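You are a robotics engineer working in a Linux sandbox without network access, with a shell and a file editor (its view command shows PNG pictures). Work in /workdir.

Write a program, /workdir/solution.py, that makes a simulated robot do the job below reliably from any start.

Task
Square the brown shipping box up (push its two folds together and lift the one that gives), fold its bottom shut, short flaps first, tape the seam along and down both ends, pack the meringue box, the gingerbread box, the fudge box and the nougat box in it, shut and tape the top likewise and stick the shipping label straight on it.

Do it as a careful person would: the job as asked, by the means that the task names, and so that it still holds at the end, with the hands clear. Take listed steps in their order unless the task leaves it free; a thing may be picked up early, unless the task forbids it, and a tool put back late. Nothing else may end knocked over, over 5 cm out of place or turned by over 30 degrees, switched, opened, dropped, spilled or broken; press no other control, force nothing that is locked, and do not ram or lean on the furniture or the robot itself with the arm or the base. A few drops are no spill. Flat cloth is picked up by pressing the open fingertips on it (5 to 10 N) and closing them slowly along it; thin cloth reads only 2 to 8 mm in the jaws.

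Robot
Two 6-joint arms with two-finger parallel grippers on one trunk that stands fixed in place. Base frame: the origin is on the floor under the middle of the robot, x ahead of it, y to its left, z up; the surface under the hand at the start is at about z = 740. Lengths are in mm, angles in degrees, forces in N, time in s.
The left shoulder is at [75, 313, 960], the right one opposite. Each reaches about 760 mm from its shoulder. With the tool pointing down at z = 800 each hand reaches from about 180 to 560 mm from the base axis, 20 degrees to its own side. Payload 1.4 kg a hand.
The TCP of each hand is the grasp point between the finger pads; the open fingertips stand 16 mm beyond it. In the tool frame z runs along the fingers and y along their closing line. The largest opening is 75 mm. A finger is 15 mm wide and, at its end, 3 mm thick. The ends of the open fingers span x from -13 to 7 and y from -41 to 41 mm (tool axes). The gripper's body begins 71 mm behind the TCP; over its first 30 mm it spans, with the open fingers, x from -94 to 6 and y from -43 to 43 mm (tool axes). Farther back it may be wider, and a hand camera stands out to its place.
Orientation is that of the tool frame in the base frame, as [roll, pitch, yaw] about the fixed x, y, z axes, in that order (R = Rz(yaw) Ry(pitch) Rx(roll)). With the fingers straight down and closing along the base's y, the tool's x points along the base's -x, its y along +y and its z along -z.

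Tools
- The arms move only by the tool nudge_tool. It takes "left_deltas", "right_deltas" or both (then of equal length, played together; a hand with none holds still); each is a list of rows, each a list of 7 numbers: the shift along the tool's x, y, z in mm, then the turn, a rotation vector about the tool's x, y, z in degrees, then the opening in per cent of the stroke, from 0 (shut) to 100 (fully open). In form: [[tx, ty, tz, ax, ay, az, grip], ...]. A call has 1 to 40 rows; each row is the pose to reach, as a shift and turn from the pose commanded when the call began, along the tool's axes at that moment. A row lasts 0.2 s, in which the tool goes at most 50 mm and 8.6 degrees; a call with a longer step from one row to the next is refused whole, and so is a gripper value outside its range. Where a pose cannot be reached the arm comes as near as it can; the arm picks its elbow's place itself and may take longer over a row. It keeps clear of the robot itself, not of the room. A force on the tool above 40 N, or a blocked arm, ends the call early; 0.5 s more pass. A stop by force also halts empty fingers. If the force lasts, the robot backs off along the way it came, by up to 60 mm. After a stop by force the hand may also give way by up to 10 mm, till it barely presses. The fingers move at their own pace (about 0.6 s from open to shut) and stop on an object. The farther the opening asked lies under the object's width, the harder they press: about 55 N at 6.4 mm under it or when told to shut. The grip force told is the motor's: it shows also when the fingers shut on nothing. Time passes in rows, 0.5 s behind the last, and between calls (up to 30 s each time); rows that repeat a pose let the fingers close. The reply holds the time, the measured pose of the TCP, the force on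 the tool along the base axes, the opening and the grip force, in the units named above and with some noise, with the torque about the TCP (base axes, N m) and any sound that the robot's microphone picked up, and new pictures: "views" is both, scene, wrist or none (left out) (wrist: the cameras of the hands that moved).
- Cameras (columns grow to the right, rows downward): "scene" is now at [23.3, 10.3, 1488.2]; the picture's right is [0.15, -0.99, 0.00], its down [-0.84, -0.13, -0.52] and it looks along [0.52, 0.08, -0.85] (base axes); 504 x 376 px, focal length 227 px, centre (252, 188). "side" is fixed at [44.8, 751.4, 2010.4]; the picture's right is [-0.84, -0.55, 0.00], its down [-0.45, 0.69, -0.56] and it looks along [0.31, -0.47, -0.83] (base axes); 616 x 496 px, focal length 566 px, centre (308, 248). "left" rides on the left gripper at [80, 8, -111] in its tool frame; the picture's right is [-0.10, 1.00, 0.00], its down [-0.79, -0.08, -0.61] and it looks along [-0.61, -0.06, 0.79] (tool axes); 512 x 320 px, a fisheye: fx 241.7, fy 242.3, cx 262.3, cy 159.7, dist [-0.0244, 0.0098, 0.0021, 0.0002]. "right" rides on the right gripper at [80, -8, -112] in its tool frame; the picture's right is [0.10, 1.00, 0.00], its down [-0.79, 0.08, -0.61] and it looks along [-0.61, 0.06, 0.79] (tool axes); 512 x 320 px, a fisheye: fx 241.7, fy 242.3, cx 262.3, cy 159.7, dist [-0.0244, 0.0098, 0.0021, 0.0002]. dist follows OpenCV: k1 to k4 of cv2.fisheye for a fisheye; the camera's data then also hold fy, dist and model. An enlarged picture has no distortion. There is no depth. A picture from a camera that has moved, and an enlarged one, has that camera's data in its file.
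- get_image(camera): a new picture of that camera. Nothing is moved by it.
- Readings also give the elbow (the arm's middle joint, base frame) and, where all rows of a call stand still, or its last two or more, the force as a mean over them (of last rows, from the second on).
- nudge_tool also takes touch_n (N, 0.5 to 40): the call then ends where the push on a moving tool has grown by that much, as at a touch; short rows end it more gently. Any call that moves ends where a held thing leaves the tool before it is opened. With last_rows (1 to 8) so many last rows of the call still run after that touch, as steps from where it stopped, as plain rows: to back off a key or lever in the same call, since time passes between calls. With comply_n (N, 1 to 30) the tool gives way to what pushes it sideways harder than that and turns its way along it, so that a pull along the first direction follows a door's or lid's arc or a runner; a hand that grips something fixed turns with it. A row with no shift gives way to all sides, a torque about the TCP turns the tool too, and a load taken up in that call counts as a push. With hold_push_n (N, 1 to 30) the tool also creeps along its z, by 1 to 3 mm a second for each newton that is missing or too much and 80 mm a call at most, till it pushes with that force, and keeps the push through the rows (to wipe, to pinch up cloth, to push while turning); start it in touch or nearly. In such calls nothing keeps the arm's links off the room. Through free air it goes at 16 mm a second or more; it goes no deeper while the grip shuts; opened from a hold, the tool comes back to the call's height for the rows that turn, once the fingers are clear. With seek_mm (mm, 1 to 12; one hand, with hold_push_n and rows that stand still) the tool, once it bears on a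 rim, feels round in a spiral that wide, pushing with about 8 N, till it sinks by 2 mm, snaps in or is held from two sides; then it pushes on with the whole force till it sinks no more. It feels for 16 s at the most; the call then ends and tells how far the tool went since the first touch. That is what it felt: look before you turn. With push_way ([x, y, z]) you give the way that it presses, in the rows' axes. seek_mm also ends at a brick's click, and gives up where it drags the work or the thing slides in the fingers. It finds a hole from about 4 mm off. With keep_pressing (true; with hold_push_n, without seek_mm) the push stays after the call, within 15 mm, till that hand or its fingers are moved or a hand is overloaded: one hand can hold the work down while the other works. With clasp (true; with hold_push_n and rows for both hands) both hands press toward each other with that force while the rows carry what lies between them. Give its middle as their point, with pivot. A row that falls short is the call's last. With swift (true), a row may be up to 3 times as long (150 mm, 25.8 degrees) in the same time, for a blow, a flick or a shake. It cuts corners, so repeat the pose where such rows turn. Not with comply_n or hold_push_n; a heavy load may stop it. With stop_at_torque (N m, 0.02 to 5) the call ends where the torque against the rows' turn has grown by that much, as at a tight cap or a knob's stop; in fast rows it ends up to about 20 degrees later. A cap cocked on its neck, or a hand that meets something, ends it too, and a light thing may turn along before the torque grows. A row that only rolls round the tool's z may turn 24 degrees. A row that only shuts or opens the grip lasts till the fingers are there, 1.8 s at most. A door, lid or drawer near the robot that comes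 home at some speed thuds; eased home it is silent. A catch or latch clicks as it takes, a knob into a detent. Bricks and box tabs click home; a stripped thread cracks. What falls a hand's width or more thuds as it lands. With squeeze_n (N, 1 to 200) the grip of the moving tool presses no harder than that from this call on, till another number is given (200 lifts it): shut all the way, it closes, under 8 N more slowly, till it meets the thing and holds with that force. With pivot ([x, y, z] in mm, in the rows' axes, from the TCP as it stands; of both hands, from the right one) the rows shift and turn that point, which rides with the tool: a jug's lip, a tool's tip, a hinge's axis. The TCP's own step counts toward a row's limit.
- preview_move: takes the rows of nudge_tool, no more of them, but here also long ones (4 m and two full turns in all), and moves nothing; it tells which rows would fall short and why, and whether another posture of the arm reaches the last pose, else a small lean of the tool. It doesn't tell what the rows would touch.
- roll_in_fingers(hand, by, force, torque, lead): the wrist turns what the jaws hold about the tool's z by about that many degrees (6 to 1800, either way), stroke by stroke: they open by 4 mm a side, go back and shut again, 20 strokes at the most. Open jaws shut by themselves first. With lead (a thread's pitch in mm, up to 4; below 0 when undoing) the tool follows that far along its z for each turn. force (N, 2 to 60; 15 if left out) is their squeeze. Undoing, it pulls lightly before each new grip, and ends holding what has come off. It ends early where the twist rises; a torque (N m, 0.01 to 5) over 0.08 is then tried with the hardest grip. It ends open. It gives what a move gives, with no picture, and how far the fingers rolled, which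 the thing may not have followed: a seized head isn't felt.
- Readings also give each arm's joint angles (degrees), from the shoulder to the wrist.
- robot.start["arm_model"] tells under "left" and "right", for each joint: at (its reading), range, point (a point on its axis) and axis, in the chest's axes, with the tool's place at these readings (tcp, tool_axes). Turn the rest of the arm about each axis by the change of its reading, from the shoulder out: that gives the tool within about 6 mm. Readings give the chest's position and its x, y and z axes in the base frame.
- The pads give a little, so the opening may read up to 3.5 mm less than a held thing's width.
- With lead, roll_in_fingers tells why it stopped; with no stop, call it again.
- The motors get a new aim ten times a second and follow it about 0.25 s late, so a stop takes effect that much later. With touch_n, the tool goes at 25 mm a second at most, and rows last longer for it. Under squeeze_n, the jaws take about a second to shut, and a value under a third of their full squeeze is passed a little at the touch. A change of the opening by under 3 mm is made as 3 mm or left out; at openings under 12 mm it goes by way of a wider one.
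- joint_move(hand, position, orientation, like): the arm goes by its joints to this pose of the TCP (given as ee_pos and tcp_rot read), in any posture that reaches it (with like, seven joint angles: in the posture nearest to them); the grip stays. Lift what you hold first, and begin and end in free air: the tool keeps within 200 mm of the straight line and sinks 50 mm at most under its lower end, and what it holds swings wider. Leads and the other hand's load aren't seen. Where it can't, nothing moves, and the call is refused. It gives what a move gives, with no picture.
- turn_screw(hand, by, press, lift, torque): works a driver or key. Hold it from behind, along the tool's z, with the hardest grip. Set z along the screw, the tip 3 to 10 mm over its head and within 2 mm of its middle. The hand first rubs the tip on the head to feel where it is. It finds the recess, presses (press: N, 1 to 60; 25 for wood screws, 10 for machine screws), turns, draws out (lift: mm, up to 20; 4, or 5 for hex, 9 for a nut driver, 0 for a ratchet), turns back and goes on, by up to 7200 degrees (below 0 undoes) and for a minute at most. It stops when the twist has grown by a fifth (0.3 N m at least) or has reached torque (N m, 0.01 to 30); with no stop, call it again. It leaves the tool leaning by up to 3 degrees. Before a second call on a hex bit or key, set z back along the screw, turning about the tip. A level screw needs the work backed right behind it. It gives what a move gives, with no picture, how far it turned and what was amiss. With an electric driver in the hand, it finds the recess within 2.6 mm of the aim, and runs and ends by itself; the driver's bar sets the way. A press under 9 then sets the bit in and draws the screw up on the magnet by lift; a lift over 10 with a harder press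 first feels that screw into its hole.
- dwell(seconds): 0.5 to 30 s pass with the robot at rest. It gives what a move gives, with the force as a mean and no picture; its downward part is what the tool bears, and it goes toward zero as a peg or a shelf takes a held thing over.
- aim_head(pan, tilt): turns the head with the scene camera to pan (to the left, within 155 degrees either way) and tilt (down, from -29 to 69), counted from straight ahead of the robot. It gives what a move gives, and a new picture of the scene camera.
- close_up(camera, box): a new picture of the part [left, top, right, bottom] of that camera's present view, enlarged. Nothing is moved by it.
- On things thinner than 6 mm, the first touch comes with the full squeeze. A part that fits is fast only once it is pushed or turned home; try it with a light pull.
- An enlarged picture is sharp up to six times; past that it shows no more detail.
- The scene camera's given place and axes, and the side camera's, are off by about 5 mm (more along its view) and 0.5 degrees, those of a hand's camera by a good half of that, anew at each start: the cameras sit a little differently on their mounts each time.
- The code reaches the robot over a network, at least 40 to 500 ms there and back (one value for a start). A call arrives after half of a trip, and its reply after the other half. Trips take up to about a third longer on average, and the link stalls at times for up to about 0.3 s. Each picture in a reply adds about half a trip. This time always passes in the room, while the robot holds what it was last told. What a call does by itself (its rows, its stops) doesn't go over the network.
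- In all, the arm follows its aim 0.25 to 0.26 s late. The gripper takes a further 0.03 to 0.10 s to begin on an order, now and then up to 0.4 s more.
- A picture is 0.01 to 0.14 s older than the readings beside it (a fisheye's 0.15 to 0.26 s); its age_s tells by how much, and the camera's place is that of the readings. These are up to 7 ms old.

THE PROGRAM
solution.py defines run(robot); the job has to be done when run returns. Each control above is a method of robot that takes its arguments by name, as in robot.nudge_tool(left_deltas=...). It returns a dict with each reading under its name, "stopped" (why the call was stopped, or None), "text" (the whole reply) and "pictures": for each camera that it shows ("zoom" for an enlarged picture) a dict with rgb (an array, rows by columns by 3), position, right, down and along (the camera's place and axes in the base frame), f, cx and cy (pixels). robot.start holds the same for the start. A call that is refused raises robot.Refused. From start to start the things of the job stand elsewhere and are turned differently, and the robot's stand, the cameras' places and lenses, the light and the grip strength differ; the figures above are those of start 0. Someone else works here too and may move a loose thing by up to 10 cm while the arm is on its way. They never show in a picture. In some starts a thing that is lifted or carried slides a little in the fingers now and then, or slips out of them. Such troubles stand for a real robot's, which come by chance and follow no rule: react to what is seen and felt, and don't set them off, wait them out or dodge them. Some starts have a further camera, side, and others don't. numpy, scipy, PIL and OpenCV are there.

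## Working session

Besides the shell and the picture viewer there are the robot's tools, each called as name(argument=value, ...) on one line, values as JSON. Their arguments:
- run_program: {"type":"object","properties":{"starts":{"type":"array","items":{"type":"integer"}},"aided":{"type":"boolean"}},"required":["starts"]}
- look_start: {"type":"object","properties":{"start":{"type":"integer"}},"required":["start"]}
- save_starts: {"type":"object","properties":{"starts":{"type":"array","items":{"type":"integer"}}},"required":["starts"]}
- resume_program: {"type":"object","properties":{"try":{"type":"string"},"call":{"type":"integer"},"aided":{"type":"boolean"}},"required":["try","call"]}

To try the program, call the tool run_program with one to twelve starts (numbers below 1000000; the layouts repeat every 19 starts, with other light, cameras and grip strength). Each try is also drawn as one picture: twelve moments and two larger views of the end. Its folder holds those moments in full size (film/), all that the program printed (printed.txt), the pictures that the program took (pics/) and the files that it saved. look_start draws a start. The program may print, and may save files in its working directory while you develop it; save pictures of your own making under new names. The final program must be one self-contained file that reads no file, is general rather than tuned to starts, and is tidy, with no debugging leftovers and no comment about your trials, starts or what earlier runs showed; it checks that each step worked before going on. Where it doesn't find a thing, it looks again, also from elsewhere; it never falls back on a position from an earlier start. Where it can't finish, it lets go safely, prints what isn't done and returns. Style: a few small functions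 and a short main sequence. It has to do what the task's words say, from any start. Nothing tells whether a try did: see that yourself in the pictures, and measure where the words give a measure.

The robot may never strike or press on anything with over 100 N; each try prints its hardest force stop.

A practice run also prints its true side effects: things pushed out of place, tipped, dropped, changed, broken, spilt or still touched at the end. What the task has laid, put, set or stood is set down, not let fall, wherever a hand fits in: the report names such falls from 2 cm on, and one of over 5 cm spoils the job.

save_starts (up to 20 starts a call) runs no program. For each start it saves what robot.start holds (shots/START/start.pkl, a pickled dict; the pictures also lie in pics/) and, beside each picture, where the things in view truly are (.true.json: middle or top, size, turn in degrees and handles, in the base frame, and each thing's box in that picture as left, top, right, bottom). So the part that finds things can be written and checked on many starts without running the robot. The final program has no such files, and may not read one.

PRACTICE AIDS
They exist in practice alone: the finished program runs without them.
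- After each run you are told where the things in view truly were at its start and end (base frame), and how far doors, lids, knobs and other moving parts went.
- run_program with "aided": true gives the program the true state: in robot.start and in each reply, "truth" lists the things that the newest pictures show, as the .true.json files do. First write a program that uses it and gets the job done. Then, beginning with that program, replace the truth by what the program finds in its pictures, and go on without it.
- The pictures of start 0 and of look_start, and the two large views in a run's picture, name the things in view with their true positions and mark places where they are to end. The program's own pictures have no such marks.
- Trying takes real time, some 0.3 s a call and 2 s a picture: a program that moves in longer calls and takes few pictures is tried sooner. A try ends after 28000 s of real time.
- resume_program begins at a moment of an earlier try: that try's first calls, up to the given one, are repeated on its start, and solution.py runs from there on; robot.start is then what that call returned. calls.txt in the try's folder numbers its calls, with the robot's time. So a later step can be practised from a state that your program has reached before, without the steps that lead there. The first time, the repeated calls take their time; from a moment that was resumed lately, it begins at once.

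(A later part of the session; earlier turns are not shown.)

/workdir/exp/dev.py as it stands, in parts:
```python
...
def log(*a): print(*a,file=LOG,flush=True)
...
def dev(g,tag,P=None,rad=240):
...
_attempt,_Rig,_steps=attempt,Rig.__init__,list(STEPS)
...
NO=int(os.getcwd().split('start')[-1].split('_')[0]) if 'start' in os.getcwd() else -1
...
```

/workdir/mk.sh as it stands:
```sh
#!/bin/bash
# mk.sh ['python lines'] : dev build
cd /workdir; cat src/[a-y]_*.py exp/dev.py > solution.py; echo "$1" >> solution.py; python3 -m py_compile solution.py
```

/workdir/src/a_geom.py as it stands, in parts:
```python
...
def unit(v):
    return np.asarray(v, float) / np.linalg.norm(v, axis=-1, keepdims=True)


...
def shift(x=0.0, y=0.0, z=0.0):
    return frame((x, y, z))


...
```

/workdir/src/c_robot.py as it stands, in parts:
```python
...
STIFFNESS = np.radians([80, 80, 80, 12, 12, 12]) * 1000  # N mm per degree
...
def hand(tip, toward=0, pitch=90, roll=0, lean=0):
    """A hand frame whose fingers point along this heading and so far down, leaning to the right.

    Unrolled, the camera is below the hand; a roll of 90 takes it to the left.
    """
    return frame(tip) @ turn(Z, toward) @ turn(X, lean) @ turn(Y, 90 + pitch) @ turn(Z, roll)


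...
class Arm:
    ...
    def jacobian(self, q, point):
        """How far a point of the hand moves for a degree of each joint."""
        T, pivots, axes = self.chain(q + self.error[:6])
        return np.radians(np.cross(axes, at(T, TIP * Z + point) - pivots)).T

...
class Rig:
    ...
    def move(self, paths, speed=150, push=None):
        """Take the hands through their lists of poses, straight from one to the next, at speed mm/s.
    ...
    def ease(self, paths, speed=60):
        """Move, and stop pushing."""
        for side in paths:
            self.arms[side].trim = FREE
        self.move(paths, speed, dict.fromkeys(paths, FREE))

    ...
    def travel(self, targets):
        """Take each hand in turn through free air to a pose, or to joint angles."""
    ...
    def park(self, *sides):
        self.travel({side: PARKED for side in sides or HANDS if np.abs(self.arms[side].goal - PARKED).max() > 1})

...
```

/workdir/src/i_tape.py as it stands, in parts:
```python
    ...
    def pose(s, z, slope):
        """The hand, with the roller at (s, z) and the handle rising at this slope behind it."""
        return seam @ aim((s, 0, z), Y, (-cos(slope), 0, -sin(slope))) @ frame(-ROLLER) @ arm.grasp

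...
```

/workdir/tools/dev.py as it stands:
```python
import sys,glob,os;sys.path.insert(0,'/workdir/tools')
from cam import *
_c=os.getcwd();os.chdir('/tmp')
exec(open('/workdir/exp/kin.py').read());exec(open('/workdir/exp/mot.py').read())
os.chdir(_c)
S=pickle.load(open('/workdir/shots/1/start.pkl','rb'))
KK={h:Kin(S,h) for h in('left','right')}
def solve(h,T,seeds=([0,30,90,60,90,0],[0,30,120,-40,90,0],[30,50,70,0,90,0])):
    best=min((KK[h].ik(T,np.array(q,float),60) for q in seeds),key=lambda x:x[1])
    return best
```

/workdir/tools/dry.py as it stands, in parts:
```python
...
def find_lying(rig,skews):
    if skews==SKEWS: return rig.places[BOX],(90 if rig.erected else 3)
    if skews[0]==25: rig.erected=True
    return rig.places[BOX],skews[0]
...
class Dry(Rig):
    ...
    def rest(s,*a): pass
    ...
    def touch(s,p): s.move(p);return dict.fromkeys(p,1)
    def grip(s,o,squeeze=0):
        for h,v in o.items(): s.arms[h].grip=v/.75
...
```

run_program(starts=[15,14,10,17], aided=true)

```text
start 15: the program ran to its end; ended at 84 s after 55 calls; force stops 0; side effects: none; picture: runs/091_start15/film.png
truly, at the start (base frame, mm): brown shipping box middle [428.0, 130.0, 742.0], turned -90.0 degrees; meringue box middle [403.0, 489.0, 761.0], turned 167.0 degrees; brown shipping box inside top [383.0, 130.0, 823.0], turned -90.0 degrees; gingerbread box middle [440.0, 320.0, 757.0], turned 117.0 degrees; fudge box middle [385.0, -425.0, 755.0], turned 8.0 degrees; nougat box middle [541.0, -395.0, 754.0], turned 132.0 degrees; shipping label middle [533.0, 350.0, 815.0], turned -90.0 degrees; brown shipping box left bottom flap middle [341.0, 160.0, 748.0], turned to 0.0 degrees (shut 90.0, open 0.0); brown shipping box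 front bottom flap middle [337.0, 130.0, 742.0], turned to 0.0 degrees (shut 90.0, open 0.0); brown shipping box left wall middle [428.0, 160.0, 748.0], turned to 2.0 degrees (shut 90.0, open 0.0); brown shipping box left top flap middle [516.0, 160.0, 748.0], turned to 0.0 degrees (shut 90.0, open 0.0); short toadstool stem middle [398.0, -620.0, 777.0], turned -90.0 degrees; red tape gun middle [436.0, -254.0, 769.0], turned -2.0 degrees; brown shipping box front top flap middle [519.0, 130.0, 742.0], turned to 0.0 degrees (shut 90.0, open 0.0); label feeder middle [559.0, 350.0, 777.0], turned -90.0 degrees; brown shipping box back bottom flap middle [337.0, -30.0, 751.0], turned to 0.0 degrees (shut 90.0, open 0.0)
truly, at the end (base frame, mm): brown shipping box middle [458.0, 147.0, 742.0], turned -97.0 degrees; meringue box middle [403.0, 489.0, 761.0], turned 167.0 degrees; brown shipping box inside top [413.0, 152.0, 824.0], turned -97.0 degrees; gingerbread box middle [440.0, 320.0, 757.0], turned 117.0 degrees; fudge box middle [385.0, -425.0, 755.0], turned 8.0 degrees; nougat box middle [541.0, -395.0, 754.0], turned 132.0 degrees; shipping label middle [533.0, 350.0, 815.0], turned -90.0 degrees; short toadstool stem middle [398.0, -620.0, 777.0], turned -90.0 degrees; tall toadstool stem middle [448.0, -670.0, 788.0], turned -90.0 degrees; chocolate fir middle [498.0, -620.0, 795.0], turned -90.0 degrees; short toadstool stem middle [398.0, -720.0, 777.0], turned -90.0 degrees; chocolate fir middle [498.0, -670.0, 795.0], turned -90.0 degrees; cake pillar middle [548.0, -620.0, 801.0], turned -90.0 degrees; red tape gun middle [436.0, -254.0, 769.0], turned -2.0 degrees; drying block middle [473.0, -695.0, 754.0], turned -90.0 degrees; chocolate fir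 middle [498.0, -720.0, 795.0], turned -90.0 degrees
truly, parts that move: brown shipping box left bottom flap turns from 90 (shut) to 0 (open) degrees: 0 at the start, 0 to 0.5 on the way, 0.4 at the end; brown shipping box front bottom flap turns from 90 (shut) to 0 (open) degrees: 0 at the start, -0.1 to 0 on the way, -0 at the end; brown shipping box left wall turns from 90 (shut) to 0 (open) degrees: 2 at the start, 2 to 2 on the way, 2 at the end; brown shipping box left top flap turns from 90 (shut) to 0 (open) degrees: 0 at the start, 0 to 0 on the way, 0 at the end; brown shipping box front top flap turns from 90 (shut) to 0 (open) degrees: 0 at the start, 0 to 0 on the way, 0 at the end; brown shipping box back bottom flap turns from 90 (shut) to 0 (open) degrees: 0 at the start, 0 to 0 on the way, 0 at the end; brown shipping box right bottom flap turns from 90 (shut) to 0 (open) degrees: -0 at the start, -0 to -0 on the way, -0 at the end; brown shipping box back wall turns from 90 (shut) to 0 (open) degrees: 178 at the start, 178 to 178 on the way, 178 at the end
Stopped, because the folds stay flat. Not done: square the box up; stand it bottom up; fold the bottom's short flaps; fold the bottom's long flaps; tape the bottom; put the tape gun back; turn the box over; pack the meringue box; pack the gingerbread box; pack the fudge box; pack the nougat box; fold the top's short flaps; fold the top's long flaps; tape the top; put the tape gun back; stick the label on

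start 14: the program ran to its end; ended at 122 s after 73 calls; force stops 0; side effects: none; picture: runs/091_start14/film.png
truly, at the start (base frame, mm): brown shipping box middle [443.0, 66.0, 742.0], turned -73.0 degrees; meringue box middle [365.0, 276.0, 761.0], turned 91.0 degrees; brown shipping box inside top [400.0, 54.0, 823.0], turned -73.0 degrees; gingerbread box middle [338.0, 400.0, 757.0], turned 29.0 degrees; fudge box middle [324.0, -403.0, 755.0], turned 34.0 degrees; nougat box middle [556.0, -466.0, 754.0], turned -89.0 degrees; shipping label middle [528.0, 296.0, 815.0], turned -108.0 degrees; brown shipping box front bottom flap middle [356.0, 40.0, 742.0], turned to 0.0 degrees (shut 90.0, open 0.0); brown shipping box back bottom flap middle [401.0, -113.0, 751.0], turned to 0.0 degrees (shut 90.0, open 0.0); brown shipping box left bottom flap middle [351.0, 70.0, 748.0], turned to 0.0 degrees (shut 90.0, open 0.0); brown shipping box left wall middle [435.0, 95.0, 748.0], turned to 2.0 degrees (shut 90.0, open 0.0); brown shipping box left top flap middle [518.0, 120.0, 748.0], turned to 0.0 degrees (shut 90.0, open 0.0); brown shipping box back wall middle [489.0, -87.0, 751.0], turned to 178.0 degrees (shut 90.0, open 0.0); label feeder middle [553.0, 288.0, 777.0], turned -108.0 degrees; brown shipping box front top flap middle [531.0, 92.0, 742.0], turned to 0.0 degrees (shut 90.0, open 0.0); red tape gun middle [475.0, -263.0, 769.0], turned 3.0 degrees
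truly, at the end (base frame, mm): brown shipping box middle [444.0, 75.0, 742.0], turned -75.0 degrees; meringue box middle [365.0, 276.0, 761.0], turned 91.0 degrees; brown shipping box inside top [401.0, 64.0, 824.0], turned -75.0 degrees; gingerbread box middle [338.0, 400.0, 757.0], turned 29.0 degrees; fudge box middle [324.0, -403.0, 755.0], turned 34.0 degrees; nougat box middle [556.0, -466.0, 754.0], turned -89.0 degrees; shipping label middle [528.0, 296.0, 815.0], turned -108.0 degrees; short toadstool stem middle [398.0, -670.0, 777.0], turned -90.0 degrees; chocolate fir middle [498.0, -670.0, 795.0], turned -90.0 degrees; tall toadstool stem middle [448.0, -720.0, 788.0], turned -90.0 degrees; red tape gun middle [456.0, -286.0, 769.0], turned -14.0 degrees; short toadstool stem middle [398.0, -770.0, 777.0], turned -90.0 degrees; chocolate fir middle [498.0, -720.0, 795.0], turned -90.0 degrees; cake pillar middle [548.0, -670.0, 801.0], turned -90.0 degrees; drying block middle [473.0, -745.0, 754.0], turned -90.0 degrees; label feeder middle [553.0, 288.0, 777.0], turned -108.0 degrees
truly, parts that move: brown shipping box front bottom flap turns from 90 (shut) to 0 (open) degrees: 0 at the start, -0.1 to 0 on the way, -0.1 at the end; brown shipping box back bottom flap turns from 90 (shut) to 0 (open) degrees: 0 at the start, 0 to 0 on the way, 0 at the end; brown shipping box left bottom flap turns from 90 (shut) to 0 (open) degrees: 0 at the start, 0 to 0.4 on the way, 0.4 at the end; brown shipping box left wall turns from 90 (shut) to 0 (open) degrees: 2 at the start, 2 to 2.5 on the way, 2 at the end; brown shipping box left top flap turns from 90 (shut) to 0 (open) degrees: 0 at the start, 0 to 0 on the way, 0 at the end; brown shipping box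 back wall turns from 90 (shut) to 0 (open) degrees: 178 at the start, 177.5 to 178 on the way, 178 at the end; brown shipping box front top flap turns from 90 (shut) to 0 (open) degrees: 0 at the start, 0 to 0.1 on the way, 0.1 at the end; brown shipping box back top flap turns from 90 (shut) to 0 (open) degrees: 0 at the start, 0 to 0 on the way, 0 at the end
Stopped, because the folds stay flat. Not done: square the box up; stand it bottom up; fold the bottom's short flaps; fold the bottom's long flaps; tape the bottom; put the tape gun back; turn the box over; pack the meringue box; pack the gingerbread box; pack the fudge box; pack the nougat box; fold the top's short flaps; fold the top's long flaps; tape the top; put the tape gun back; stick the label on

start 10: the program ran to its end; ended at 138 s after 93 calls; force stops 0; side effects: none; picture: runs/091_start10/film.png
truly, at the start (base frame, mm): brown shipping box middle [259.0, 146.0, 742.0], turned -82.0 degrees; meringue box middle [219.0, 356.0, 761.0], turned -93.0 degrees; brown shipping box inside top [215.0, 139.0, 823.0], turned -82.0 degrees; gingerbread box middle [304.0, 461.0, 757.0], turned 7.0 degrees; fudge box middle [320.0, -429.0, 755.0], turned 58.0 degrees; nougat box middle [214.0, -408.0, 754.0], turned -58.0 degrees; shipping label middle [483.0, 347.0, 815.0], turned -99.0 degrees; brown shipping box left top flap middle [341.0, 189.0, 748.0], turned to 0.0 degrees (shut 90.0, open 0.0); brown shipping box left wall middle [254.0, 176.0, 748.0], turned to 2.0 degrees (shut 90.0, open 0.0); brown shipping box front top flap middle [349.0, 159.0, 742.0], turned to 0.0 degrees (shut 90.0, open 0.0); red tape gun middle [432.0, -269.0, 769.0], turned -4.0 degrees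; brown shipping box left bottom flap middle [168.0, 163.0, 748.0], turned to 0.0 degrees (shut 90.0, open 0.0); brown shipping box front bottom flap middle [169.0, 132.0, 742.0], turned to 0.0 degrees (shut 90.0, open 0.0); label feeder middle [508.0, 343.0, 777.0], turned -99.0 degrees; short toadstool stem middle [298.0, -620.0, 777.0], turned -90.0 degrees; chocolate fir middle [398.0, -620.0, 795.0], turned -90.0 degrees
truly, at the end (base frame, mm): brown shipping box middle [259.0, 146.0, 742.0], turned -82.0 degrees; meringue box middle [219.0, 356.0, 761.0], turned -93.0 degrees; brown shipping box inside top [215.0, 139.0, 823.0], turned -82.0 degrees; gingerbread box middle [304.0, 461.0, 757.0], turned 7.0 degrees; fudge box middle [320.0, -429.0, 755.0], turned 58.0 degrees; nougat box middle [214.0, -408.0, 754.0], turned -58.0 degrees; shipping label middle [483.0, 347.0, 815.0], turned -99.0 degrees; short toadstool stem middle [298.0, -620.0, 777.0], turned -90.0 degrees; chocolate fir middle [398.0, -620.0, 795.0], turned -90.0 degrees; tall toadstool stem middle [348.0, -670.0, 788.0], turned -90.0 degrees; cake pillar middle [448.0, -620.0, 801.0], turned -90.0 degrees; chocolate fir middle [398.0, -670.0, 795.0], turned -90.0 degrees; short toadstool stem middle [298.0, -720.0, 777.0], turned -90.0 degrees; cake pillar middle [448.0, -670.0, 801.0], turned -90.0 degrees; chocolate fir middle [398.0, -720.0, 795.0], turned -90.0 degrees; drying block middle [373.0, -695.0, 754.0], turned -90.0 degrees
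truly, parts that move: brown shipping box left top flap turns from 90 (shut) to 0 (open) degrees: 0 at the start, 0 to 0 on the way, 0 at the end; brown shipping box left wall turns from 90 (shut) to 0 (open) degrees: 2 at the start, 2 to 2 on the way, 2 at the end; brown shipping box front top flap turns from 90 (shut) to 0 (open) degrees: 0 at the start, 0 to 0 on the way, 0 at the end; brown shipping box left bottom flap turns from 90 (shut) to 0 (open) degrees: 0 at the start, 0 to 0 on the way, 0 at the end; brown shipping box front bottom flap turns from 90 (shut) to 0 (open) degrees: 0 at the start, 0 to 0 on the way, 0 at the end; brown shipping box back top flap turns from 90 (shut) to 0 (open) degrees: 0 at the start, 0 to 0 on the way, 0 at the end; brown shipping box right top flap turns from 90 (shut) to 0 (open) degrees: -0 at the start, -0 to -0 on the way, -0 at the end; brown shipping box back wall turns from 90 (shut) to 0 (open) degrees: 178 at the start, 178 to 178 on the way, 178 at the end
Stopped, because the shipping box isn't where it was. Not done: square the box up; stand it bottom up; fold the bottom's short flaps; fold the bottom's long flaps; tape the bottom; put the tape gun back; turn the box over; pack the meringue box; pack the gingerbread box; pack the fudge box; pack the nougat box; fold the top's short flaps; fold the top's long flaps; tape the top; put the tape gun back; stick the label on

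start 17: the program ran to its end; ended at 389 s after 186 calls; force stops 0; side effects: none; picture: runs/091_start17/film.png
truly, at the start (base frame, mm): brown shipping box middle [447.0, 18.0, 742.0], turned -74.0 degrees; meringue box middle [383.0, 218.0, 761.0], turned 115.0 degrees; brown shipping box inside top [404.0, 6.0, 823.0], turned -74.0 degrees; gingerbread box middle [445.0, 365.0, 757.0], turned -175.0 degrees; fudge box middle [447.0, -463.0, 755.0], turned -12.0 degrees; nougat box middle [394.0, -558.0, 754.0], turned -71.0 degrees; shipping label middle [609.0, 227.0, 815.0], turned -103.0 degrees; brown shipping box back bottom flap middle [403.0, -160.0, 751.0], turned to 0.0 degrees (shut 90.0, open 0.0); brown shipping box right bottom flap middle [415.0, -188.0, 745.0], turned to -0.0 degrees (shut 90.0, open 0.0); brown shipping box front bottom flap middle [359.0, -7.0, 742.0], turned to 0.0 degrees (shut 90.0, open 0.0); brown shipping box left bottom flap middle [355.0, 23.0, 748.0], turned to 0.0 degrees (shut 90.0, open 0.0); brown shipping box back wall middle [491.0, -135.0, 751.0], turned to 178.0 degrees (shut 90.0, open 0.0); brown shipping box right wall middle [500.0, -164.0, 745.0], turned to 2.0 degrees (shut 90.0, open 0.0); brown shipping box left wall middle [439.0, 47.0, 748.0], turned to 2.0 degrees (shut 90.0, open 0.0); brown shipping box back top flap middle [579.0, -110.0, 751.0], turned to 0.0 degrees (shut 90.0, open 0.0); brown shipping box right top flap middle [584.0, -140.0, 745.0], turned to -0.0 degrees (shut 90.0, open 0.0)
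truly, at the end (base frame, mm): brown shipping box middle [457.0, 49.0, 742.0], turned -87.0 degrees; meringue box middle [383.0, 218.0, 761.0], turned 115.0 degrees; brown shipping box inside top [412.0, 46.0, 824.0], turned -87.0 degrees; gingerbread box middle [445.0, 365.0, 757.0], turned -175.0 degrees; fudge box middle [447.0, -463.0, 755.0], turned -12.0 degrees; nougat box middle [394.0, -558.0, 754.0], turned -71.0 degrees; shipping label middle [609.0, 227.0, 815.0], turned -103.0 degrees; short toadstool stem middle [448.0, -720.0, 777.0], turned -90.0 degrees; chocolate fir middle [548.0, -720.0, 795.0], turned -90.0 degrees; tall toadstool stem middle [498.0, -770.0, 788.0], turned -90.0 degrees; brown shipping box right bottom flap middle [380.0, -146.0, 747.0], turned to -0.0 degrees (shut 90.0, open 0.0)
truly, parts that move: brown shipping box back bottom flap turns from 90 (shut) to 0 (open) degrees: 0 at the start, 0 to 0.1 on the way, 0.1 at the end; brown shipping box right bottom flap turns from 90 (shut) to 0 (open) degrees: -0 at the start, -0 to -0 on the way, -0 at the end; brown shipping box front bottom flap turns from 90 (shut) to 0 (open) degrees: 0 at the start, -0.1 to 0.2 on the way, -0 at the end; brown shipping box left bottom flap turns from 90 (shut) to 0 (open) degrees: 0 at the start, 0 to 0.5 on the way, 0.3 at the end; brown shipping box back wall turns from 90 (shut) to 0 (open) degrees: 178 at the start, 147.1 to 178 on the way, 176.6 at the end; brown shipping box right wall turns from 90 (shut) to 0 (open) degrees: 2 at the start, 2 to 32.9 on the way, 3.4 at the end; brown shipping box left wall turns from 90 (shut) to 0 (open) degrees: 2 at the start, 2 to 32.9 on the way, 3.4 at the end; brown shipping box back top flap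 turns from 90 (shut) to 0 (open) degrees: 0 at the start, 0 to 0.1 on the way, 0.1 at the end
Stopped, because the box doesn't stay square. Not done: square the box up; stand it bottom up; fold the bottom's short flaps; fold the bottom's long flaps; tape the bottom; put the tape gun back; turn the box over; pack the meringue box; pack the gingerbread box; pack the fudge box; pack the nougat box; fold the top's short flaps; fold the top's long flaps; tape the top; put the tape gun back; stick the label on
```

```bash
cd /workdir; for s in 15 14 10 17; do echo "#### $s"; awk '/== 3/{f=1} f' runs/091_start$s/log.txt | cut -c1-200; done; grep -h "camera z\|^cal" runs/091_start*/log.txt
```

```text
#### 15
== 3 square_up call 15 t=5 15:56
search 3 [424.6  57.8 740. ] -0.2 0.48 0.91 3:1.48 11:1.27 20:1.14
easiest 10  0.5
room [430.   27.8] -8.0 4 0
easiest 0 [60, 5] 0.0
easiest 3 [-40, 78, 24] 0.7
confirm shipping box [-3.3  0.5  0. ] 0.5 0.42
touch -16 {'left': -0.0, 'right': -3.4}
at [ 5.6 -1.9 -3.5]
touch -10 {'left': 0.4}
sunk 7.6226492025450625
bear {'left': array([-6.7,  0.5, -5. ])}
bear {'right': array([-1.5, 10.2,  3.5])}
#49 held! | bw=178 lw=2 rw=2 | in [413.0, 152.0, 824.0] -97.0 | tips [302.5 115.6 741.2] [385.2 -58.2 849. ] | F [ 1  0 14] [ 1 -1 -4]
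search 3 [444.2  74.7 740. ] -7.2 0.48 0.92 3:1.48 7:1.35 12:1.23
MISS square_up the folds stay flat
GAVE UP
== None withdraw call 54 t=82 15:57
#55 miss! |  | in [413.0, 152.0, 824.0] -97.0 | tips [ 261.9  485.5 1000.9] [ 262.5 -483.6 1001.2] | F [ 2  1 -2] [ 0  1 -5]
#### 14
== 3 square_up call 15 t=7 15:56
search 3 [460.1  -8.9 740. ] 16.0 0.47 0.9 3:1.47 11:1.25 20:1.11
easiest 1  0.1
room [430.    1.1] 0.0 31 0
easiest 0 left 0.0
confirm shipping box [0.8 0.4 0. ] 0.2 0.57
touch -10 {'left': 1.8}
#30 slid! | bw=178 lw=2 | in [392.0, 60.0, 823.0] -73.0 | tips [442.9 -10.7 754.4] [ 248.4 -483.4  998.6] | F [ 7 -6  6] [ 4 -4  1]
search 3 [452.6  -1.9 740. ] 16.7 0.47 0.9 3:1.47
easiest 0 [60, 5] 0.0
easiest 2 [15, 85, 24] 24.4
UNREACH 1 right travel [ 6.1 71.1 21.5 87.  63.4 -9.7] 2.798255717803414
confirm shipping box [-3.4  0.6  0. ] 0.3 0.39
touch -16 {'left': 0.4, 'right': -3.4}
at [ 8.1 -0.9 -4.1]
touch -10 {'left': -0.4}
sunk 8.415118268616766
bear {'left': array([-1.6, -0.6, -1.3])}
bear {'right': array([  4.7, -12.8,   1.4])}
#67 held! | bw=178 lw=2 | in [401.0, 64.0, 824.0] -75.0 | tips [319.8  19.6 744.1] [ 499.3 -142.1  816.8] | F [ 0  3 13] [ 2 -1 -4]
UNREACH 2 right 3 [  5.2  72.3  21.8  85.9  63.4 -10.7]
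UNREACH 3 right 6 [  5.2  74.9  13.6  91.4  63.4 -10.7]
search 3 [459.6  -0.3 740. ] 14.9 0.47 0.9 3:1.47 7:1.34 12:1.23
MISS square_up the folds stay flat
GAVE UP
== None withdraw call 72 t=120 15:58
#73 miss! |  | in [401.0, 64.0, 824.0] -75.0 | tips [263.  488.3 999.2] [ 248.6 -489.6  994.2] | F [ 0 -1 -4] [ 5 -4  5]
#### 10
== 3 square_up call 81 t=114 15:57
search 3 [267.3  66.2 740. ] 8.2 0.32 0.94 3:1.32 11:1.21 30:1.15
easiest 0  0.0
room [430.   36.2] 0.0 95 0
easiest 0 left 2.8
STOP None ["left hand out of reach, approached as far as the arm can: row 3 (row 3: the arm would meet the robot's body; short by 6.0 mm and 0.0 degrees)"]
confirm shipping box [-36.6   0.1   0. ] 7.2 0.56
MISS square_up the shipping box isn't where it was
GAVE UP
== None withdraw call 88 t=127 15:58
#89 miss! | bw=178 lw=2 rw=2 | in [215.0, 139.0, 823.0] -82.0 | tips [276.7  60.1 779.2] [ 254.4 -483.6 1000.4] | F [0 0 0] [ 4 -2  1]
#### 17
== 3 square_up call 80 t=146 15:58
search 3 [466.7 -60.9 740. ] 15.7 0.47 0.87 3:1.47 11:1.24 20:1.09
easiest 48  2.5
room [430.  -60.9] -8.0 9 0
easiest 1 right 4.0
confirm shipping box [ 0.7 -0.3  0. ] 0.0 0.53
touch -10 {'right': 0.3}
#95 slid! | bw=178 lw=2 rw=2 | in [399.0, 9.0, 823.0] -81.0 | tips [263.4 463.8 995.5] [446.5 -72.  752.5] | F [1 1 1] [8 2 5]
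search 3 [452.7 -65.4 740. ] 8.6 0.47 0.87 3:1.47
easiest 0 [60, 5] 0.0
easiest 20 [15, 85, 16] 4.9
confirm shipping box [-1.1  0.3  0. ] 0.7 0.39
touch -10 {'left': -1.2, 'right': -1.6}
at [ 7.5 -3.8  0.6]
touch -10 {'left': 7.0}
sunk 1.0421181263062635
at [14.3  1.2 -6.4]
touch -10 {'left': -0.1}
sunk 8.093203188829648
bear {'left': array([-2.4, -0.7, -3. ])}
bear {'right': array([ 2.6, -5.9,  0.7])}
#141 held! | bw=147 lw=33 rw=33 | in [418.0, 12.0, 824.0] -84.0 | tips [331.1 -22.6 740.6] [ 490.3 -199.9  829.8] | F [-4  4 15] [ 1 -4 -5]
search 12 [468.5 -65.6 740. ] 5.8 0.48 0.88 12:1.45 7:1.39 3:1.31
easiest 0 [-15, 85] 0.0
easiest 0 [-15, 85, 24] 0.0
confirm shipping box [ 0.1 -0.2  0. ] 0.1 0.49
touch -22 {'left': -3.5}
bear {'left': array([  3.1, -12.4,  10.4]), 'right': array([-0.7,  5.7,  8.8])}
search 15 [465.8 -54.2 740. ] 4.1 0.39 0.87 15:1.37 4:1.36 25:1.16
#180 held! | bw=177 lw=3 rw=3 | in [412.0, 46.0, 824.0] -87.0 | tips [ 266.1  464.9 1003.1] [ 456.  -121.5  841.4] | F [ 1  0 -2] [-1 -1  4]
search 3 [458.8 -34.3 740. ] 3.0 0.39 0.91 3:1.39 11:1.16 20:1.00
search 3 [459.5 -33.8 740. ] 2.8 0.48 0.8 3:1.48 11:1.31 20:1.10
search 3 [459.1 -34.5 740. ] 3.1 0.47 0.88 3:1.47 11:1.26 20:1.05
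MISS square_up the box doesn't stay square
GAVE UP
== None withdraw call 185 t=372 16:01
#186 miss! |  | in [412.0, 46.0, 824.0] -87.0 | tips [ 266.3  465.1 1003.9] [ 257.1 -482.3 1002.1] | F [ 1 -1 -2] [ 4 -2  5]
camera z -4.992724073747695
cal 8 0.7994406826598764 [ 0.3 -0.   1.   0.8  1.1  2.   3.3 -1.3  2.7]
cal 9 0.7913816137551982 [ 0.5 -0.4  1.6 -2.1  1.6 -1.5 -4.   1.2  3.3]
camera z 8.55234598220477
camera z -3.483416585809209
camera z -6.519973644723109
cal 9 0.7752123625442092 [ 0.  -0.1  1.3  2.8 -1.5 -0.1 17.2  0.8 -1.9]
cal 9 0.7647833480002304 [-0.4 -0.4  1.4 -1.2 -1.1 -1.1 -2.1 -3.   0.3]
```

```bash
cd /workdir; cat > exp/f1.py <<'E'
def exp(rig):
    side={1:'left',2:'right',4:'right',15:'left'}[NO];arm=rig.arms[side]
    V={1:[(75,72,0,6),(75,72,0,20),(75,90,0,12)],2:[(61,45,0,15),(61,58,0,15),(0,45,0,15)],4:[(0,90,0,10),(0,75,0,20),(40,82,0,12)],15:[(61,45,0,15),(0,60,90,15),(75,65,60,15)]}[NO]
    for op,pitch,roll,N in V:
        bench,_=find_lying(rig,(3,))
        def P(x,y,z=0): return bench@hand((x+(70 if NO in(2,4) else 0),y-40,13+z),0,pitch,roll)
        rig.grip({side:op});rig.travel({side:P(0,0,60)});rig.move({side:P(0,0,12)})
        h=rig.touch({side:P(0,0)})[side]
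        rig.move({side:P(0,0,h)},30,{side:-N*Z})
        log('---',op,pitch,roll,N);dev(rig,'start!')
        for x,y in((45,0),(-25,0),(0,0),(0,-45),(0,30)):
            k=0.35*N*6
            a=rig.pose(side)[:3,3];d=P(x,y,h)[:3,3]-a;d[2]=0
            rig.move({side:P(x,y,h)},40,{side:-N*Z+unit(d)*0.3*N});rig.rest()
            q=arm.read;J=arm.jacobian(q,arm.point);tau=STIFFNESS*(arm.told-arm.lead-q)
            F=np.linalg.lstsq((J.T*57.296)/np.sqrt(STIFFNESS)[:,None],tau/np.sqrt(STIFFNESS),rcond=None)[0]
            dev(rig,'go %d %d moved %s F %s!'%(x,y,rig.pose(side)[:3,3]-a,F))
        rig.ease({side:[rig.pose(side),shift(z=70)@rig.pose(side)]});rig.park()
_steps[3]=('exp',exp)
E
./mk.sh "$(cat exp/f1.py)
LAST=3;TRIES=1"
```

```text
(no output)
```

run_program(starts=[1,2,4,15], aided=true)

```text
start 1: the program ran to its end; ended at 152 s after 95 calls; force stops 0; side effects: none; picture: runs/092_start1/film.png
truly, at the start (base frame, mm): meringue box middle [409.0, 337.0, 761.0], turned -169.0 degrees; brown shipping box inside top [433.0, 180.0, 823.0], turned -90.0 degrees; gingerbread box middle [401.0, 509.0, 757.0], turned -46.0 degrees; fudge box middle [491.0, -370.0, 755.0], turned 93.0 degrees; nougat box middle [379.0, -408.0, 754.0], turned 130.0 degrees; shipping label middle [583.0, 400.0, 815.0], turned -90.0 degrees; short toadstool stem middle [448.0, -570.0, 777.0], turned -90.0 degrees; tall toadstool stem middle [498.0, -620.0, 788.0], turned -90.0 degrees; chocolate fir middle [548.0, -570.0, 795.0], turned -90.0 degrees; red tape gun middle [486.0, -204.0, 769.0], turned -2.0 degrees; short toadstool stem middle [448.0, -670.0, 777.0], turned -90.0 degrees; chocolate fir middle [548.0, -620.0, 795.0], turned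 -90.0 degrees; cake pillar middle [598.0, -570.0, 801.0], turned -90.0 degrees; drying block middle [523.0, -645.0, 754.0], turned -90.0 degrees; chocolate fir middle [548.0, -670.0, 795.0], turned -90.0 degrees; cake pillar middle [598.0, -620.0, 801.0], turned -90.0 degrees
truly, at the end (base frame, mm): meringue box middle [406.0, 365.0, 761.0], turned -177.0 degrees; brown shipping box inside top [430.0, 229.0, 823.0], turned -89.0 degrees; gingerbread box middle [401.0, 509.0, 757.0], turned -46.0 degrees; fudge box middle [491.0, -370.0, 755.0], turned 93.0 degrees; nougat box middle [379.0, -408.0, 754.0], turned 130.0 degrees; shipping label middle [583.0, 400.0, 815.0], turned -90.0 degrees; short toadstool stem middle [448.0, -570.0, 777.0], turned -90.0 degrees; short toadstool stem middle [448.0, -670.0, 777.0], turned -90.0 degrees; tall toadstool stem middle [498.0, -620.0, 788.0], turned -90.0 degrees; brown shipping box left bottom flap middle [387.0, 258.0, 748.0], turned to 0.0 degrees (shut 90.0, open 0.0); chocolate fir middle [548.0, -570.0, 795.0], turned -90.0 degrees; brown shipping box front bottom flap middle [384.0, 228.0, 742.0], turned to 0.1 degrees (shut 90.0, open 0.0); chocolate fir middle [548.0, -620.0, 795.0], turned -90.0 degrees; brown shipping box left wall middle [474.0, 260.0, 748.0], turned to 2.0 degrees (shut 90.0, open 0.0); drying block middle [523.0, -645.0, 754.0], turned -90.0 degrees; chocolate fir middle [548.0, -670.0, 795.0], turned -90.0 degrees
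truly, parts that move: brown shipping box left bottom flap turns from 90 (shut) to 0 (open) degrees: 0 at the start, 0 to 0 on the way, 0 at the end; brown shipping box front bottom flap turns from 90 (shut) to 0 (open) degrees: 0 at the start, 0 to 0.1 on the way, 0.1 at the end; brown shipping box back wall turns from 90 (shut) to 0 (open) degrees: 178 at the start, 178 to 178 on the way, 178 at the end; brown shipping box right wall turns from 90 (shut) to 0 (open) degrees: 2 at the start, 2 to 2 on the way, 2 at the end; brown shipping box back bottom flap turns from 90 (shut) to 0 (open) degrees: 0 at the start, 0 to 0 on the way, 0 at the end; brown shipping box right bottom flap turns from 90 (shut) to 0 (open) degrees: -0 at the start, -0 to 0.1 on the way, 0.1 at the end; brown shipping box back top flap turns from 90 (shut) to 0 (open) degrees: 0 at the start, 0 to 0 on the way, 0 at the end; brown shipping box right top flap turns from 90 (shut) to 0 (open) degrees: -0 at the start, -0 to 0.2 on the way, 0.2 at the end

start 2: the program ran to its end; ended at 54 s after 34 calls; force stops 0; side effects: none; picture: runs/092_start2/film.png
truly, at the start (base frame, mm): meringue box middle [299.0, 331.0, 761.0], turned 21.0 degrees; brown shipping box inside top [312.0, 129.0, 823.0], turned -83.0 degrees; gingerbread box middle [307.0, 452.0, 757.0], turned -174.0 degrees; fudge box middle [294.0, -393.0, 755.0], turned -6.0 degrees; nougat box middle [421.0, -422.0, 754.0], turned -126.0 degrees; shipping label middle [443.0, 361.0, 815.0], turned -109.0 degrees; label feeder middle [467.0, 353.0, 777.0], turned -109.0 degrees; brown shipping box left wall middle [352.0, 164.0, 748.0], turned to 2.0 degrees (shut 90.0, open 0.0); brown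 shipping box left top flap middle [439.0, 174.0, 748.0], turned to 0.0 degrees (shut 90.0, open 0.0); brown shipping box left bottom flap middle [266.0, 154.0, 748.0], turned to 0.0 degrees (shut 90.0, open 0.0); red tape gun middle [415.0, -233.0, 769.0], turned -13.0 degrees; short toadstool stem middle [348.0, -620.0, 777.0], turned -90.0 degrees; brown shipping box front top flap middle [447.0, 145.0, 742.0], turned to 0.0 degrees (shut 90.0, open 0.0); brown shipping box front bottom flap middle [265.0, 124.0, 742.0], turned to 0.0 degrees (shut 90.0, open 0.0); chocolate fir middle [448.0, -620.0, 795.0], turned -90.0 degrees; tall toadstool stem middle [398.0, -670.0, 788.0], turned -90.0 degrees
truly, at the end (base frame, mm): brown shipping box middle [354.0, 135.0, 742.0], turned -84.0 degrees; meringue box middle [299.0, 331.0, 761.0], turned 21.0 degrees; brown shipping box inside top [310.0, 130.0, 823.0], turned -84.0 degrees; gingerbread box middle [307.0, 452.0, 757.0], turned -174.0 degrees; fudge box middle [294.0, -393.0, 755.0], turned -6.0 degrees; nougat box middle [421.0, -422.0, 754.0], turned -126.0 degrees; shipping label middle [443.0, 361.0, 815.0], turned -109.0 degrees; short toadstool stem middle [348.0, -620.0, 777.0], turned -90.0 degrees; chocolate fir middle [448.0, -620.0, 795.0], turned -90.0 degrees; tall toadstool stem middle [398.0, -670.0, 788.0], turned -90.0 degrees; label feeder middle [467.0, 353.0, 777.0], turned -109.0 degrees; chocolate fir middle [448.0, -670.0, 795.0], turned -90.0 degrees; short toadstool stem middle [348.0, -720.0, 777.0], turned -90.0 degrees; cake pillar middle [498.0, -620.0, 801.0], turned -90.0 degrees; cake pillar middle [498.0, -670.0, 801.0], turned -90.0 degrees; drying block middle [423.0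, -695.0, 754.0], turned -90.0 degrees
truly, parts that move: brown shipping box left wall turns from 90 (shut) to 0 (open) degrees: 2 at the start, 2 to 2 on the way, 2 at the end; brown shipping box left top flap turns from 90 (shut) to 0 (open) degrees: 0 at the start, 0 to 0 on the way, 0 at the end; brown shipping box left bottom flap turns from 90 (shut) to 0 (open) degrees: 0 at the start, 0 to 0 on the way, 0 at the end; brown shipping box front top flap turns from 90 (shut) to 0 (open) degrees: 0 at the start, 0 to 0.1 on the way, 0.1 at the end; brown shipping box front bottom flap turns from 90 (shut) to 0 (open) degrees: 0 at the start, 0 to 0 on the way, -0 at the end; brown shipping box back top flap turns from 90 (shut) to 0 (open) degrees: 0 at the start, 0 to 0.5 on the way, 0.3 at the end; brown shipping box back wall turns from 90 (shut) to 0 (open) degrees: 178 at the start, 178 to 178 on the way, 178 at the end; brown shipping box right top flap turns from 90 (shut) to 0 (open) degrees: -0 at the start, -0.1 to 0.1 on the way, 0 at the end
Stopped, because stopped in row 9 (right hand): the arm was blocked (hand on something outside); the commanded pose is now the measured one. Not done: exp

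start 4: the program ran to its end; ended at 119 s after 94 calls; force stops 0; side effects: none; picture: runs/092_start4/film.png
truly, at the start (base frame, mm): meringue box middle [373.0, 403.0, 761.0], turned 19.0 degrees; brown shipping box inside top [333.0, 30.0, 823.0], turned -90.0 degrees; gingerbread box middle [250.0, 234.0, 757.0], turned 72.0 degrees; fudge box middle [271.0, -542.0, 755.0], turned 149.0 degrees; nougat box middle [382.0, -527.0, 754.0], turned -5.0 degrees; shipping label middle [483.0, 250.0, 815.0], turned -90.0 degrees; brown shipping box left bottom flap middle [291.0, 60.0, 748.0], turned to 0.0 degrees (shut 90.0, open 0.0); brown shipping box left wall middle [378.0, 60.0, 748.0], turned to 2.0 degrees (shut 90.0, open 0.0); brown shipping box front bottom flap middle [287.0, 30.0, 742.0], turned to 0.0 degrees (shut 90.0, open 0.0); short toadstool stem middle [348.0, -720.0, 777.0], turned -90.0 degrees; red tape gun middle [387.0, -353.0, 769.0], turned -2.0 degrees; chocolate fir middle [448.0, -720.0, 795.0], turned -90.0 degrees; brown shipping box left top flap middle [465.0, 60.0, 748.0], turned to 0.0 degrees (shut 90.0, open 0.0); cake pillar middle [498.0, -720.0, 801.0], turned -90.0 degrees; label feeder middle [509.0, 250.0, 777.0], turned -90.0 degrees; tall toadstool stem middle [398.0, -770.0, 788.0], turned -90.0 degrees
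truly, at the end (base frame, mm): brown shipping box middle [390.0, 64.0, 742.0], turned -95.0 degrees; meringue box middle [373.0, 403.0, 761.0], turned 19.0 degrees; brown shipping box inside top [346.0, 67.0, 824.0], turned -95.0 degrees; gingerbread box middle [250.0, 234.0, 757.0], turned 72.0 degrees; fudge box middle [271.0, -542.0, 755.0], turned 149.0 degrees; nougat box middle [382.0, -527.0, 754.0], turned -5.0 degrees; shipping label middle [483.0, 250.0, 815.0], turned -90.0 degrees; red tape gun middle [387.0, -353.0, 769.0], turned -2.0 degrees; short toadstool stem middle [348.0, -720.0, 777.0], turned -90.0 degrees; chocolate fir middle [448.0, -720.0, 795.0], turned -90.0 degrees; tall toadstool stem middle [398.0, -770.0, 788.0], turned -90.0 degrees; cake pillar middle [498.0, -720.0, 801.0], turned -90.0 degrees; chocolate fir middle [448.0, -770.0, 795.0], turned -90.0 degrees; label feeder middle [509.0, 250.0, 777.0], turned -90.0 degrees; short toadstool stem middle [348.0, -820.0, 777.0], turned -90.0 degrees; cake pillar middle [498.0, -770.0, 801.0], turned -90.0 degrees
truly, parts that move: brown shipping box left bottom flap turns from 90 (shut) to 0 (open) degrees: 0 at the start, 0 to 0 on the way, 0 at the end; brown shipping box left wall turns from 90 (shut) to 0 (open) degrees: 2 at the start, 2 to 2 on the way, 2 at the end; brown shipping box front bottom flap turns from 90 (shut) to 0 (open) degrees: 0 at the start, 0 to 0 on the way, -0 at the end; brown shipping box left top flap turns from 90 (shut) to 0 (open) degrees: 0 at the start, 0 to 0 on the way, 0 at the end; brown shipping box right bottom flap turns from 90 (shut) to 0 (open) degrees: -0 at the start, -0 to -0 on the way, -0 at the end; brown shipping box back top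 flap turns from 90 (shut) to 0 (open) degrees: 0 at the start, 0 to 0.4 on the way, 0.4 at the end; brown shipping box back wall turns from 90 (shut) to 0 (open) degrees: 178 at the start, 178 to 178 on the way, 178 at the end; brown shipping box right top flap turns from 90 (shut) to 0 (open) degrees: -0 at the start, -0.1 to 0.2 on the way, -0 at the end

start 15: the program ran to its end; ended at 126 s after 92 calls; force stops 0; side effects: none; picture: runs/092_start15/film.png
truly, at the start (base frame, mm): brown shipping box middle [428.0, 130.0, 742.0], turned -90.0 degrees; meringue box middle [403.0, 489.0, 761.0], turned 167.0 degrees; brown shipping box inside top [383.0, 130.0, 823.0], turned -90.0 degrees; gingerbread box middle [440.0, 320.0, 757.0], turned 117.0 degrees; fudge box middle [385.0, -425.0, 755.0], turned 8.0 degrees; nougat box middle [541.0, -395.0, 754.0], turned 132.0 degrees; shipping label middle [533.0, 350.0, 815.0], turned -90.0 degrees; brown shipping box left bottom flap middle [341.0, 160.0, 748.0], turned to 0.0 degrees (shut 90.0, open 0.0); brown shipping box front bottom flap middle [337.0, 130.0, 742.0], turned to 0.0 degrees (shut 90.0, open 0.0); brown shipping box left wall middle [428.0, 160.0, 748.0], turned to 2.0 degrees (shut 90.0, open 0.0); brown shipping box left top flap middle [516.0, 160.0, 748.0], turned to 0.0 degrees (shut 90.0, open 0.0); short toadstool stem middle [398.0, -620.0, 777.0], turned -90.0 degrees; red tape gun middle [436.0, -254.0, 769.0], turned -2.0 degrees; brown shipping box front top flap middle [519.0, 130.0, 742.0], turned to 0.0 degrees (shut 90.0, open 0.0); label feeder middle [559.0, 350.0, 777.0], turned -90.0 degrees; brown shipping box back bottom flap middle [337.0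, -30.0, 751.0], turned to 0.0 degrees (shut 90.0, open 0.0)
truly, at the end (base frame, mm): brown shipping box middle [459.0, 122.0, 742.0], turned -91.0 degrees; meringue box middle [403.0, 489.0, 761.0], turned 167.0 degrees; brown shipping box inside top [414.0, 123.0, 823.0], turned -91.0 degrees; gingerbread box middle [440.0, 320.0, 757.0], turned 117.0 degrees; fudge box middle [385.0, -425.0, 755.0], turned 8.0 degrees; nougat box middle [541.0, -395.0, 754.0], turned 132.0 degrees; shipping label middle [533.0, 350.0, 815.0], turned -90.0 degrees; short toadstool stem middle [398.0, -620.0, 777.0], turned -90.0 degrees; tall toadstool stem middle [448.0, -670.0, 788.0], turned -90.0 degrees; chocolate fir middle [498.0, -620.0, 795.0], turned -90.0 degrees; short toadstool stem middle [398.0, -720.0, 777.0], turned -90.0 degrees; chocolate fir middle [498.0, -670.0, 795.0], turned -90.0 degrees; cake pillar middle [548.0, -620.0, 801.0], turned -90.0 degrees; red tape gun middle [436.0, -254.0, 769.0], turned -2.0 degrees; drying block middle [473.0, -695.0, 754.0], turned -90.0 degrees; label feeder middle [559.0, 350.0, 777.0], turned -90.0 degrees
truly, parts that move: brown shipping box left bottom flap turns from 90 (shut) to 0 (open) degrees: 0 at the start, 0 to 0 on the way, 0 at the end; brown shipping box front bottom flap turns from 90 (shut) to 0 (open) degrees: 0 at the start, 0 to 0.1 on the way, 0.1 at the end; brown shipping box left wall turns from 90 (shut) to 0 (open) degrees: 2 at the start, 2 to 2 on the way, 2 at the end; brown shipping box left top flap turns from 90 (shut) to 0 (open) degrees: 0 at the start, 0 to 0 on the way, 0 at the end; brown shipping box front top flap turns from 90 (shut) to 0 (open) degrees: 0 at the start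, 0 to 0.1 on the way, 0.1 at the end; brown shipping box back bottom flap turns from 90 (shut) to 0 (open) degrees: 0 at the start, 0 to 0 on the way, 0 at the end; brown shipping box back wall turns from 90 (shut) to 0 (open) degrees: 178 at the start, 178 to 178 on the way, 178 at the end; brown shipping box right wall turns from 90 (shut) to 0 (open) degrees: 2 at the start, 2 to 2 on the way, 2 at the end
```

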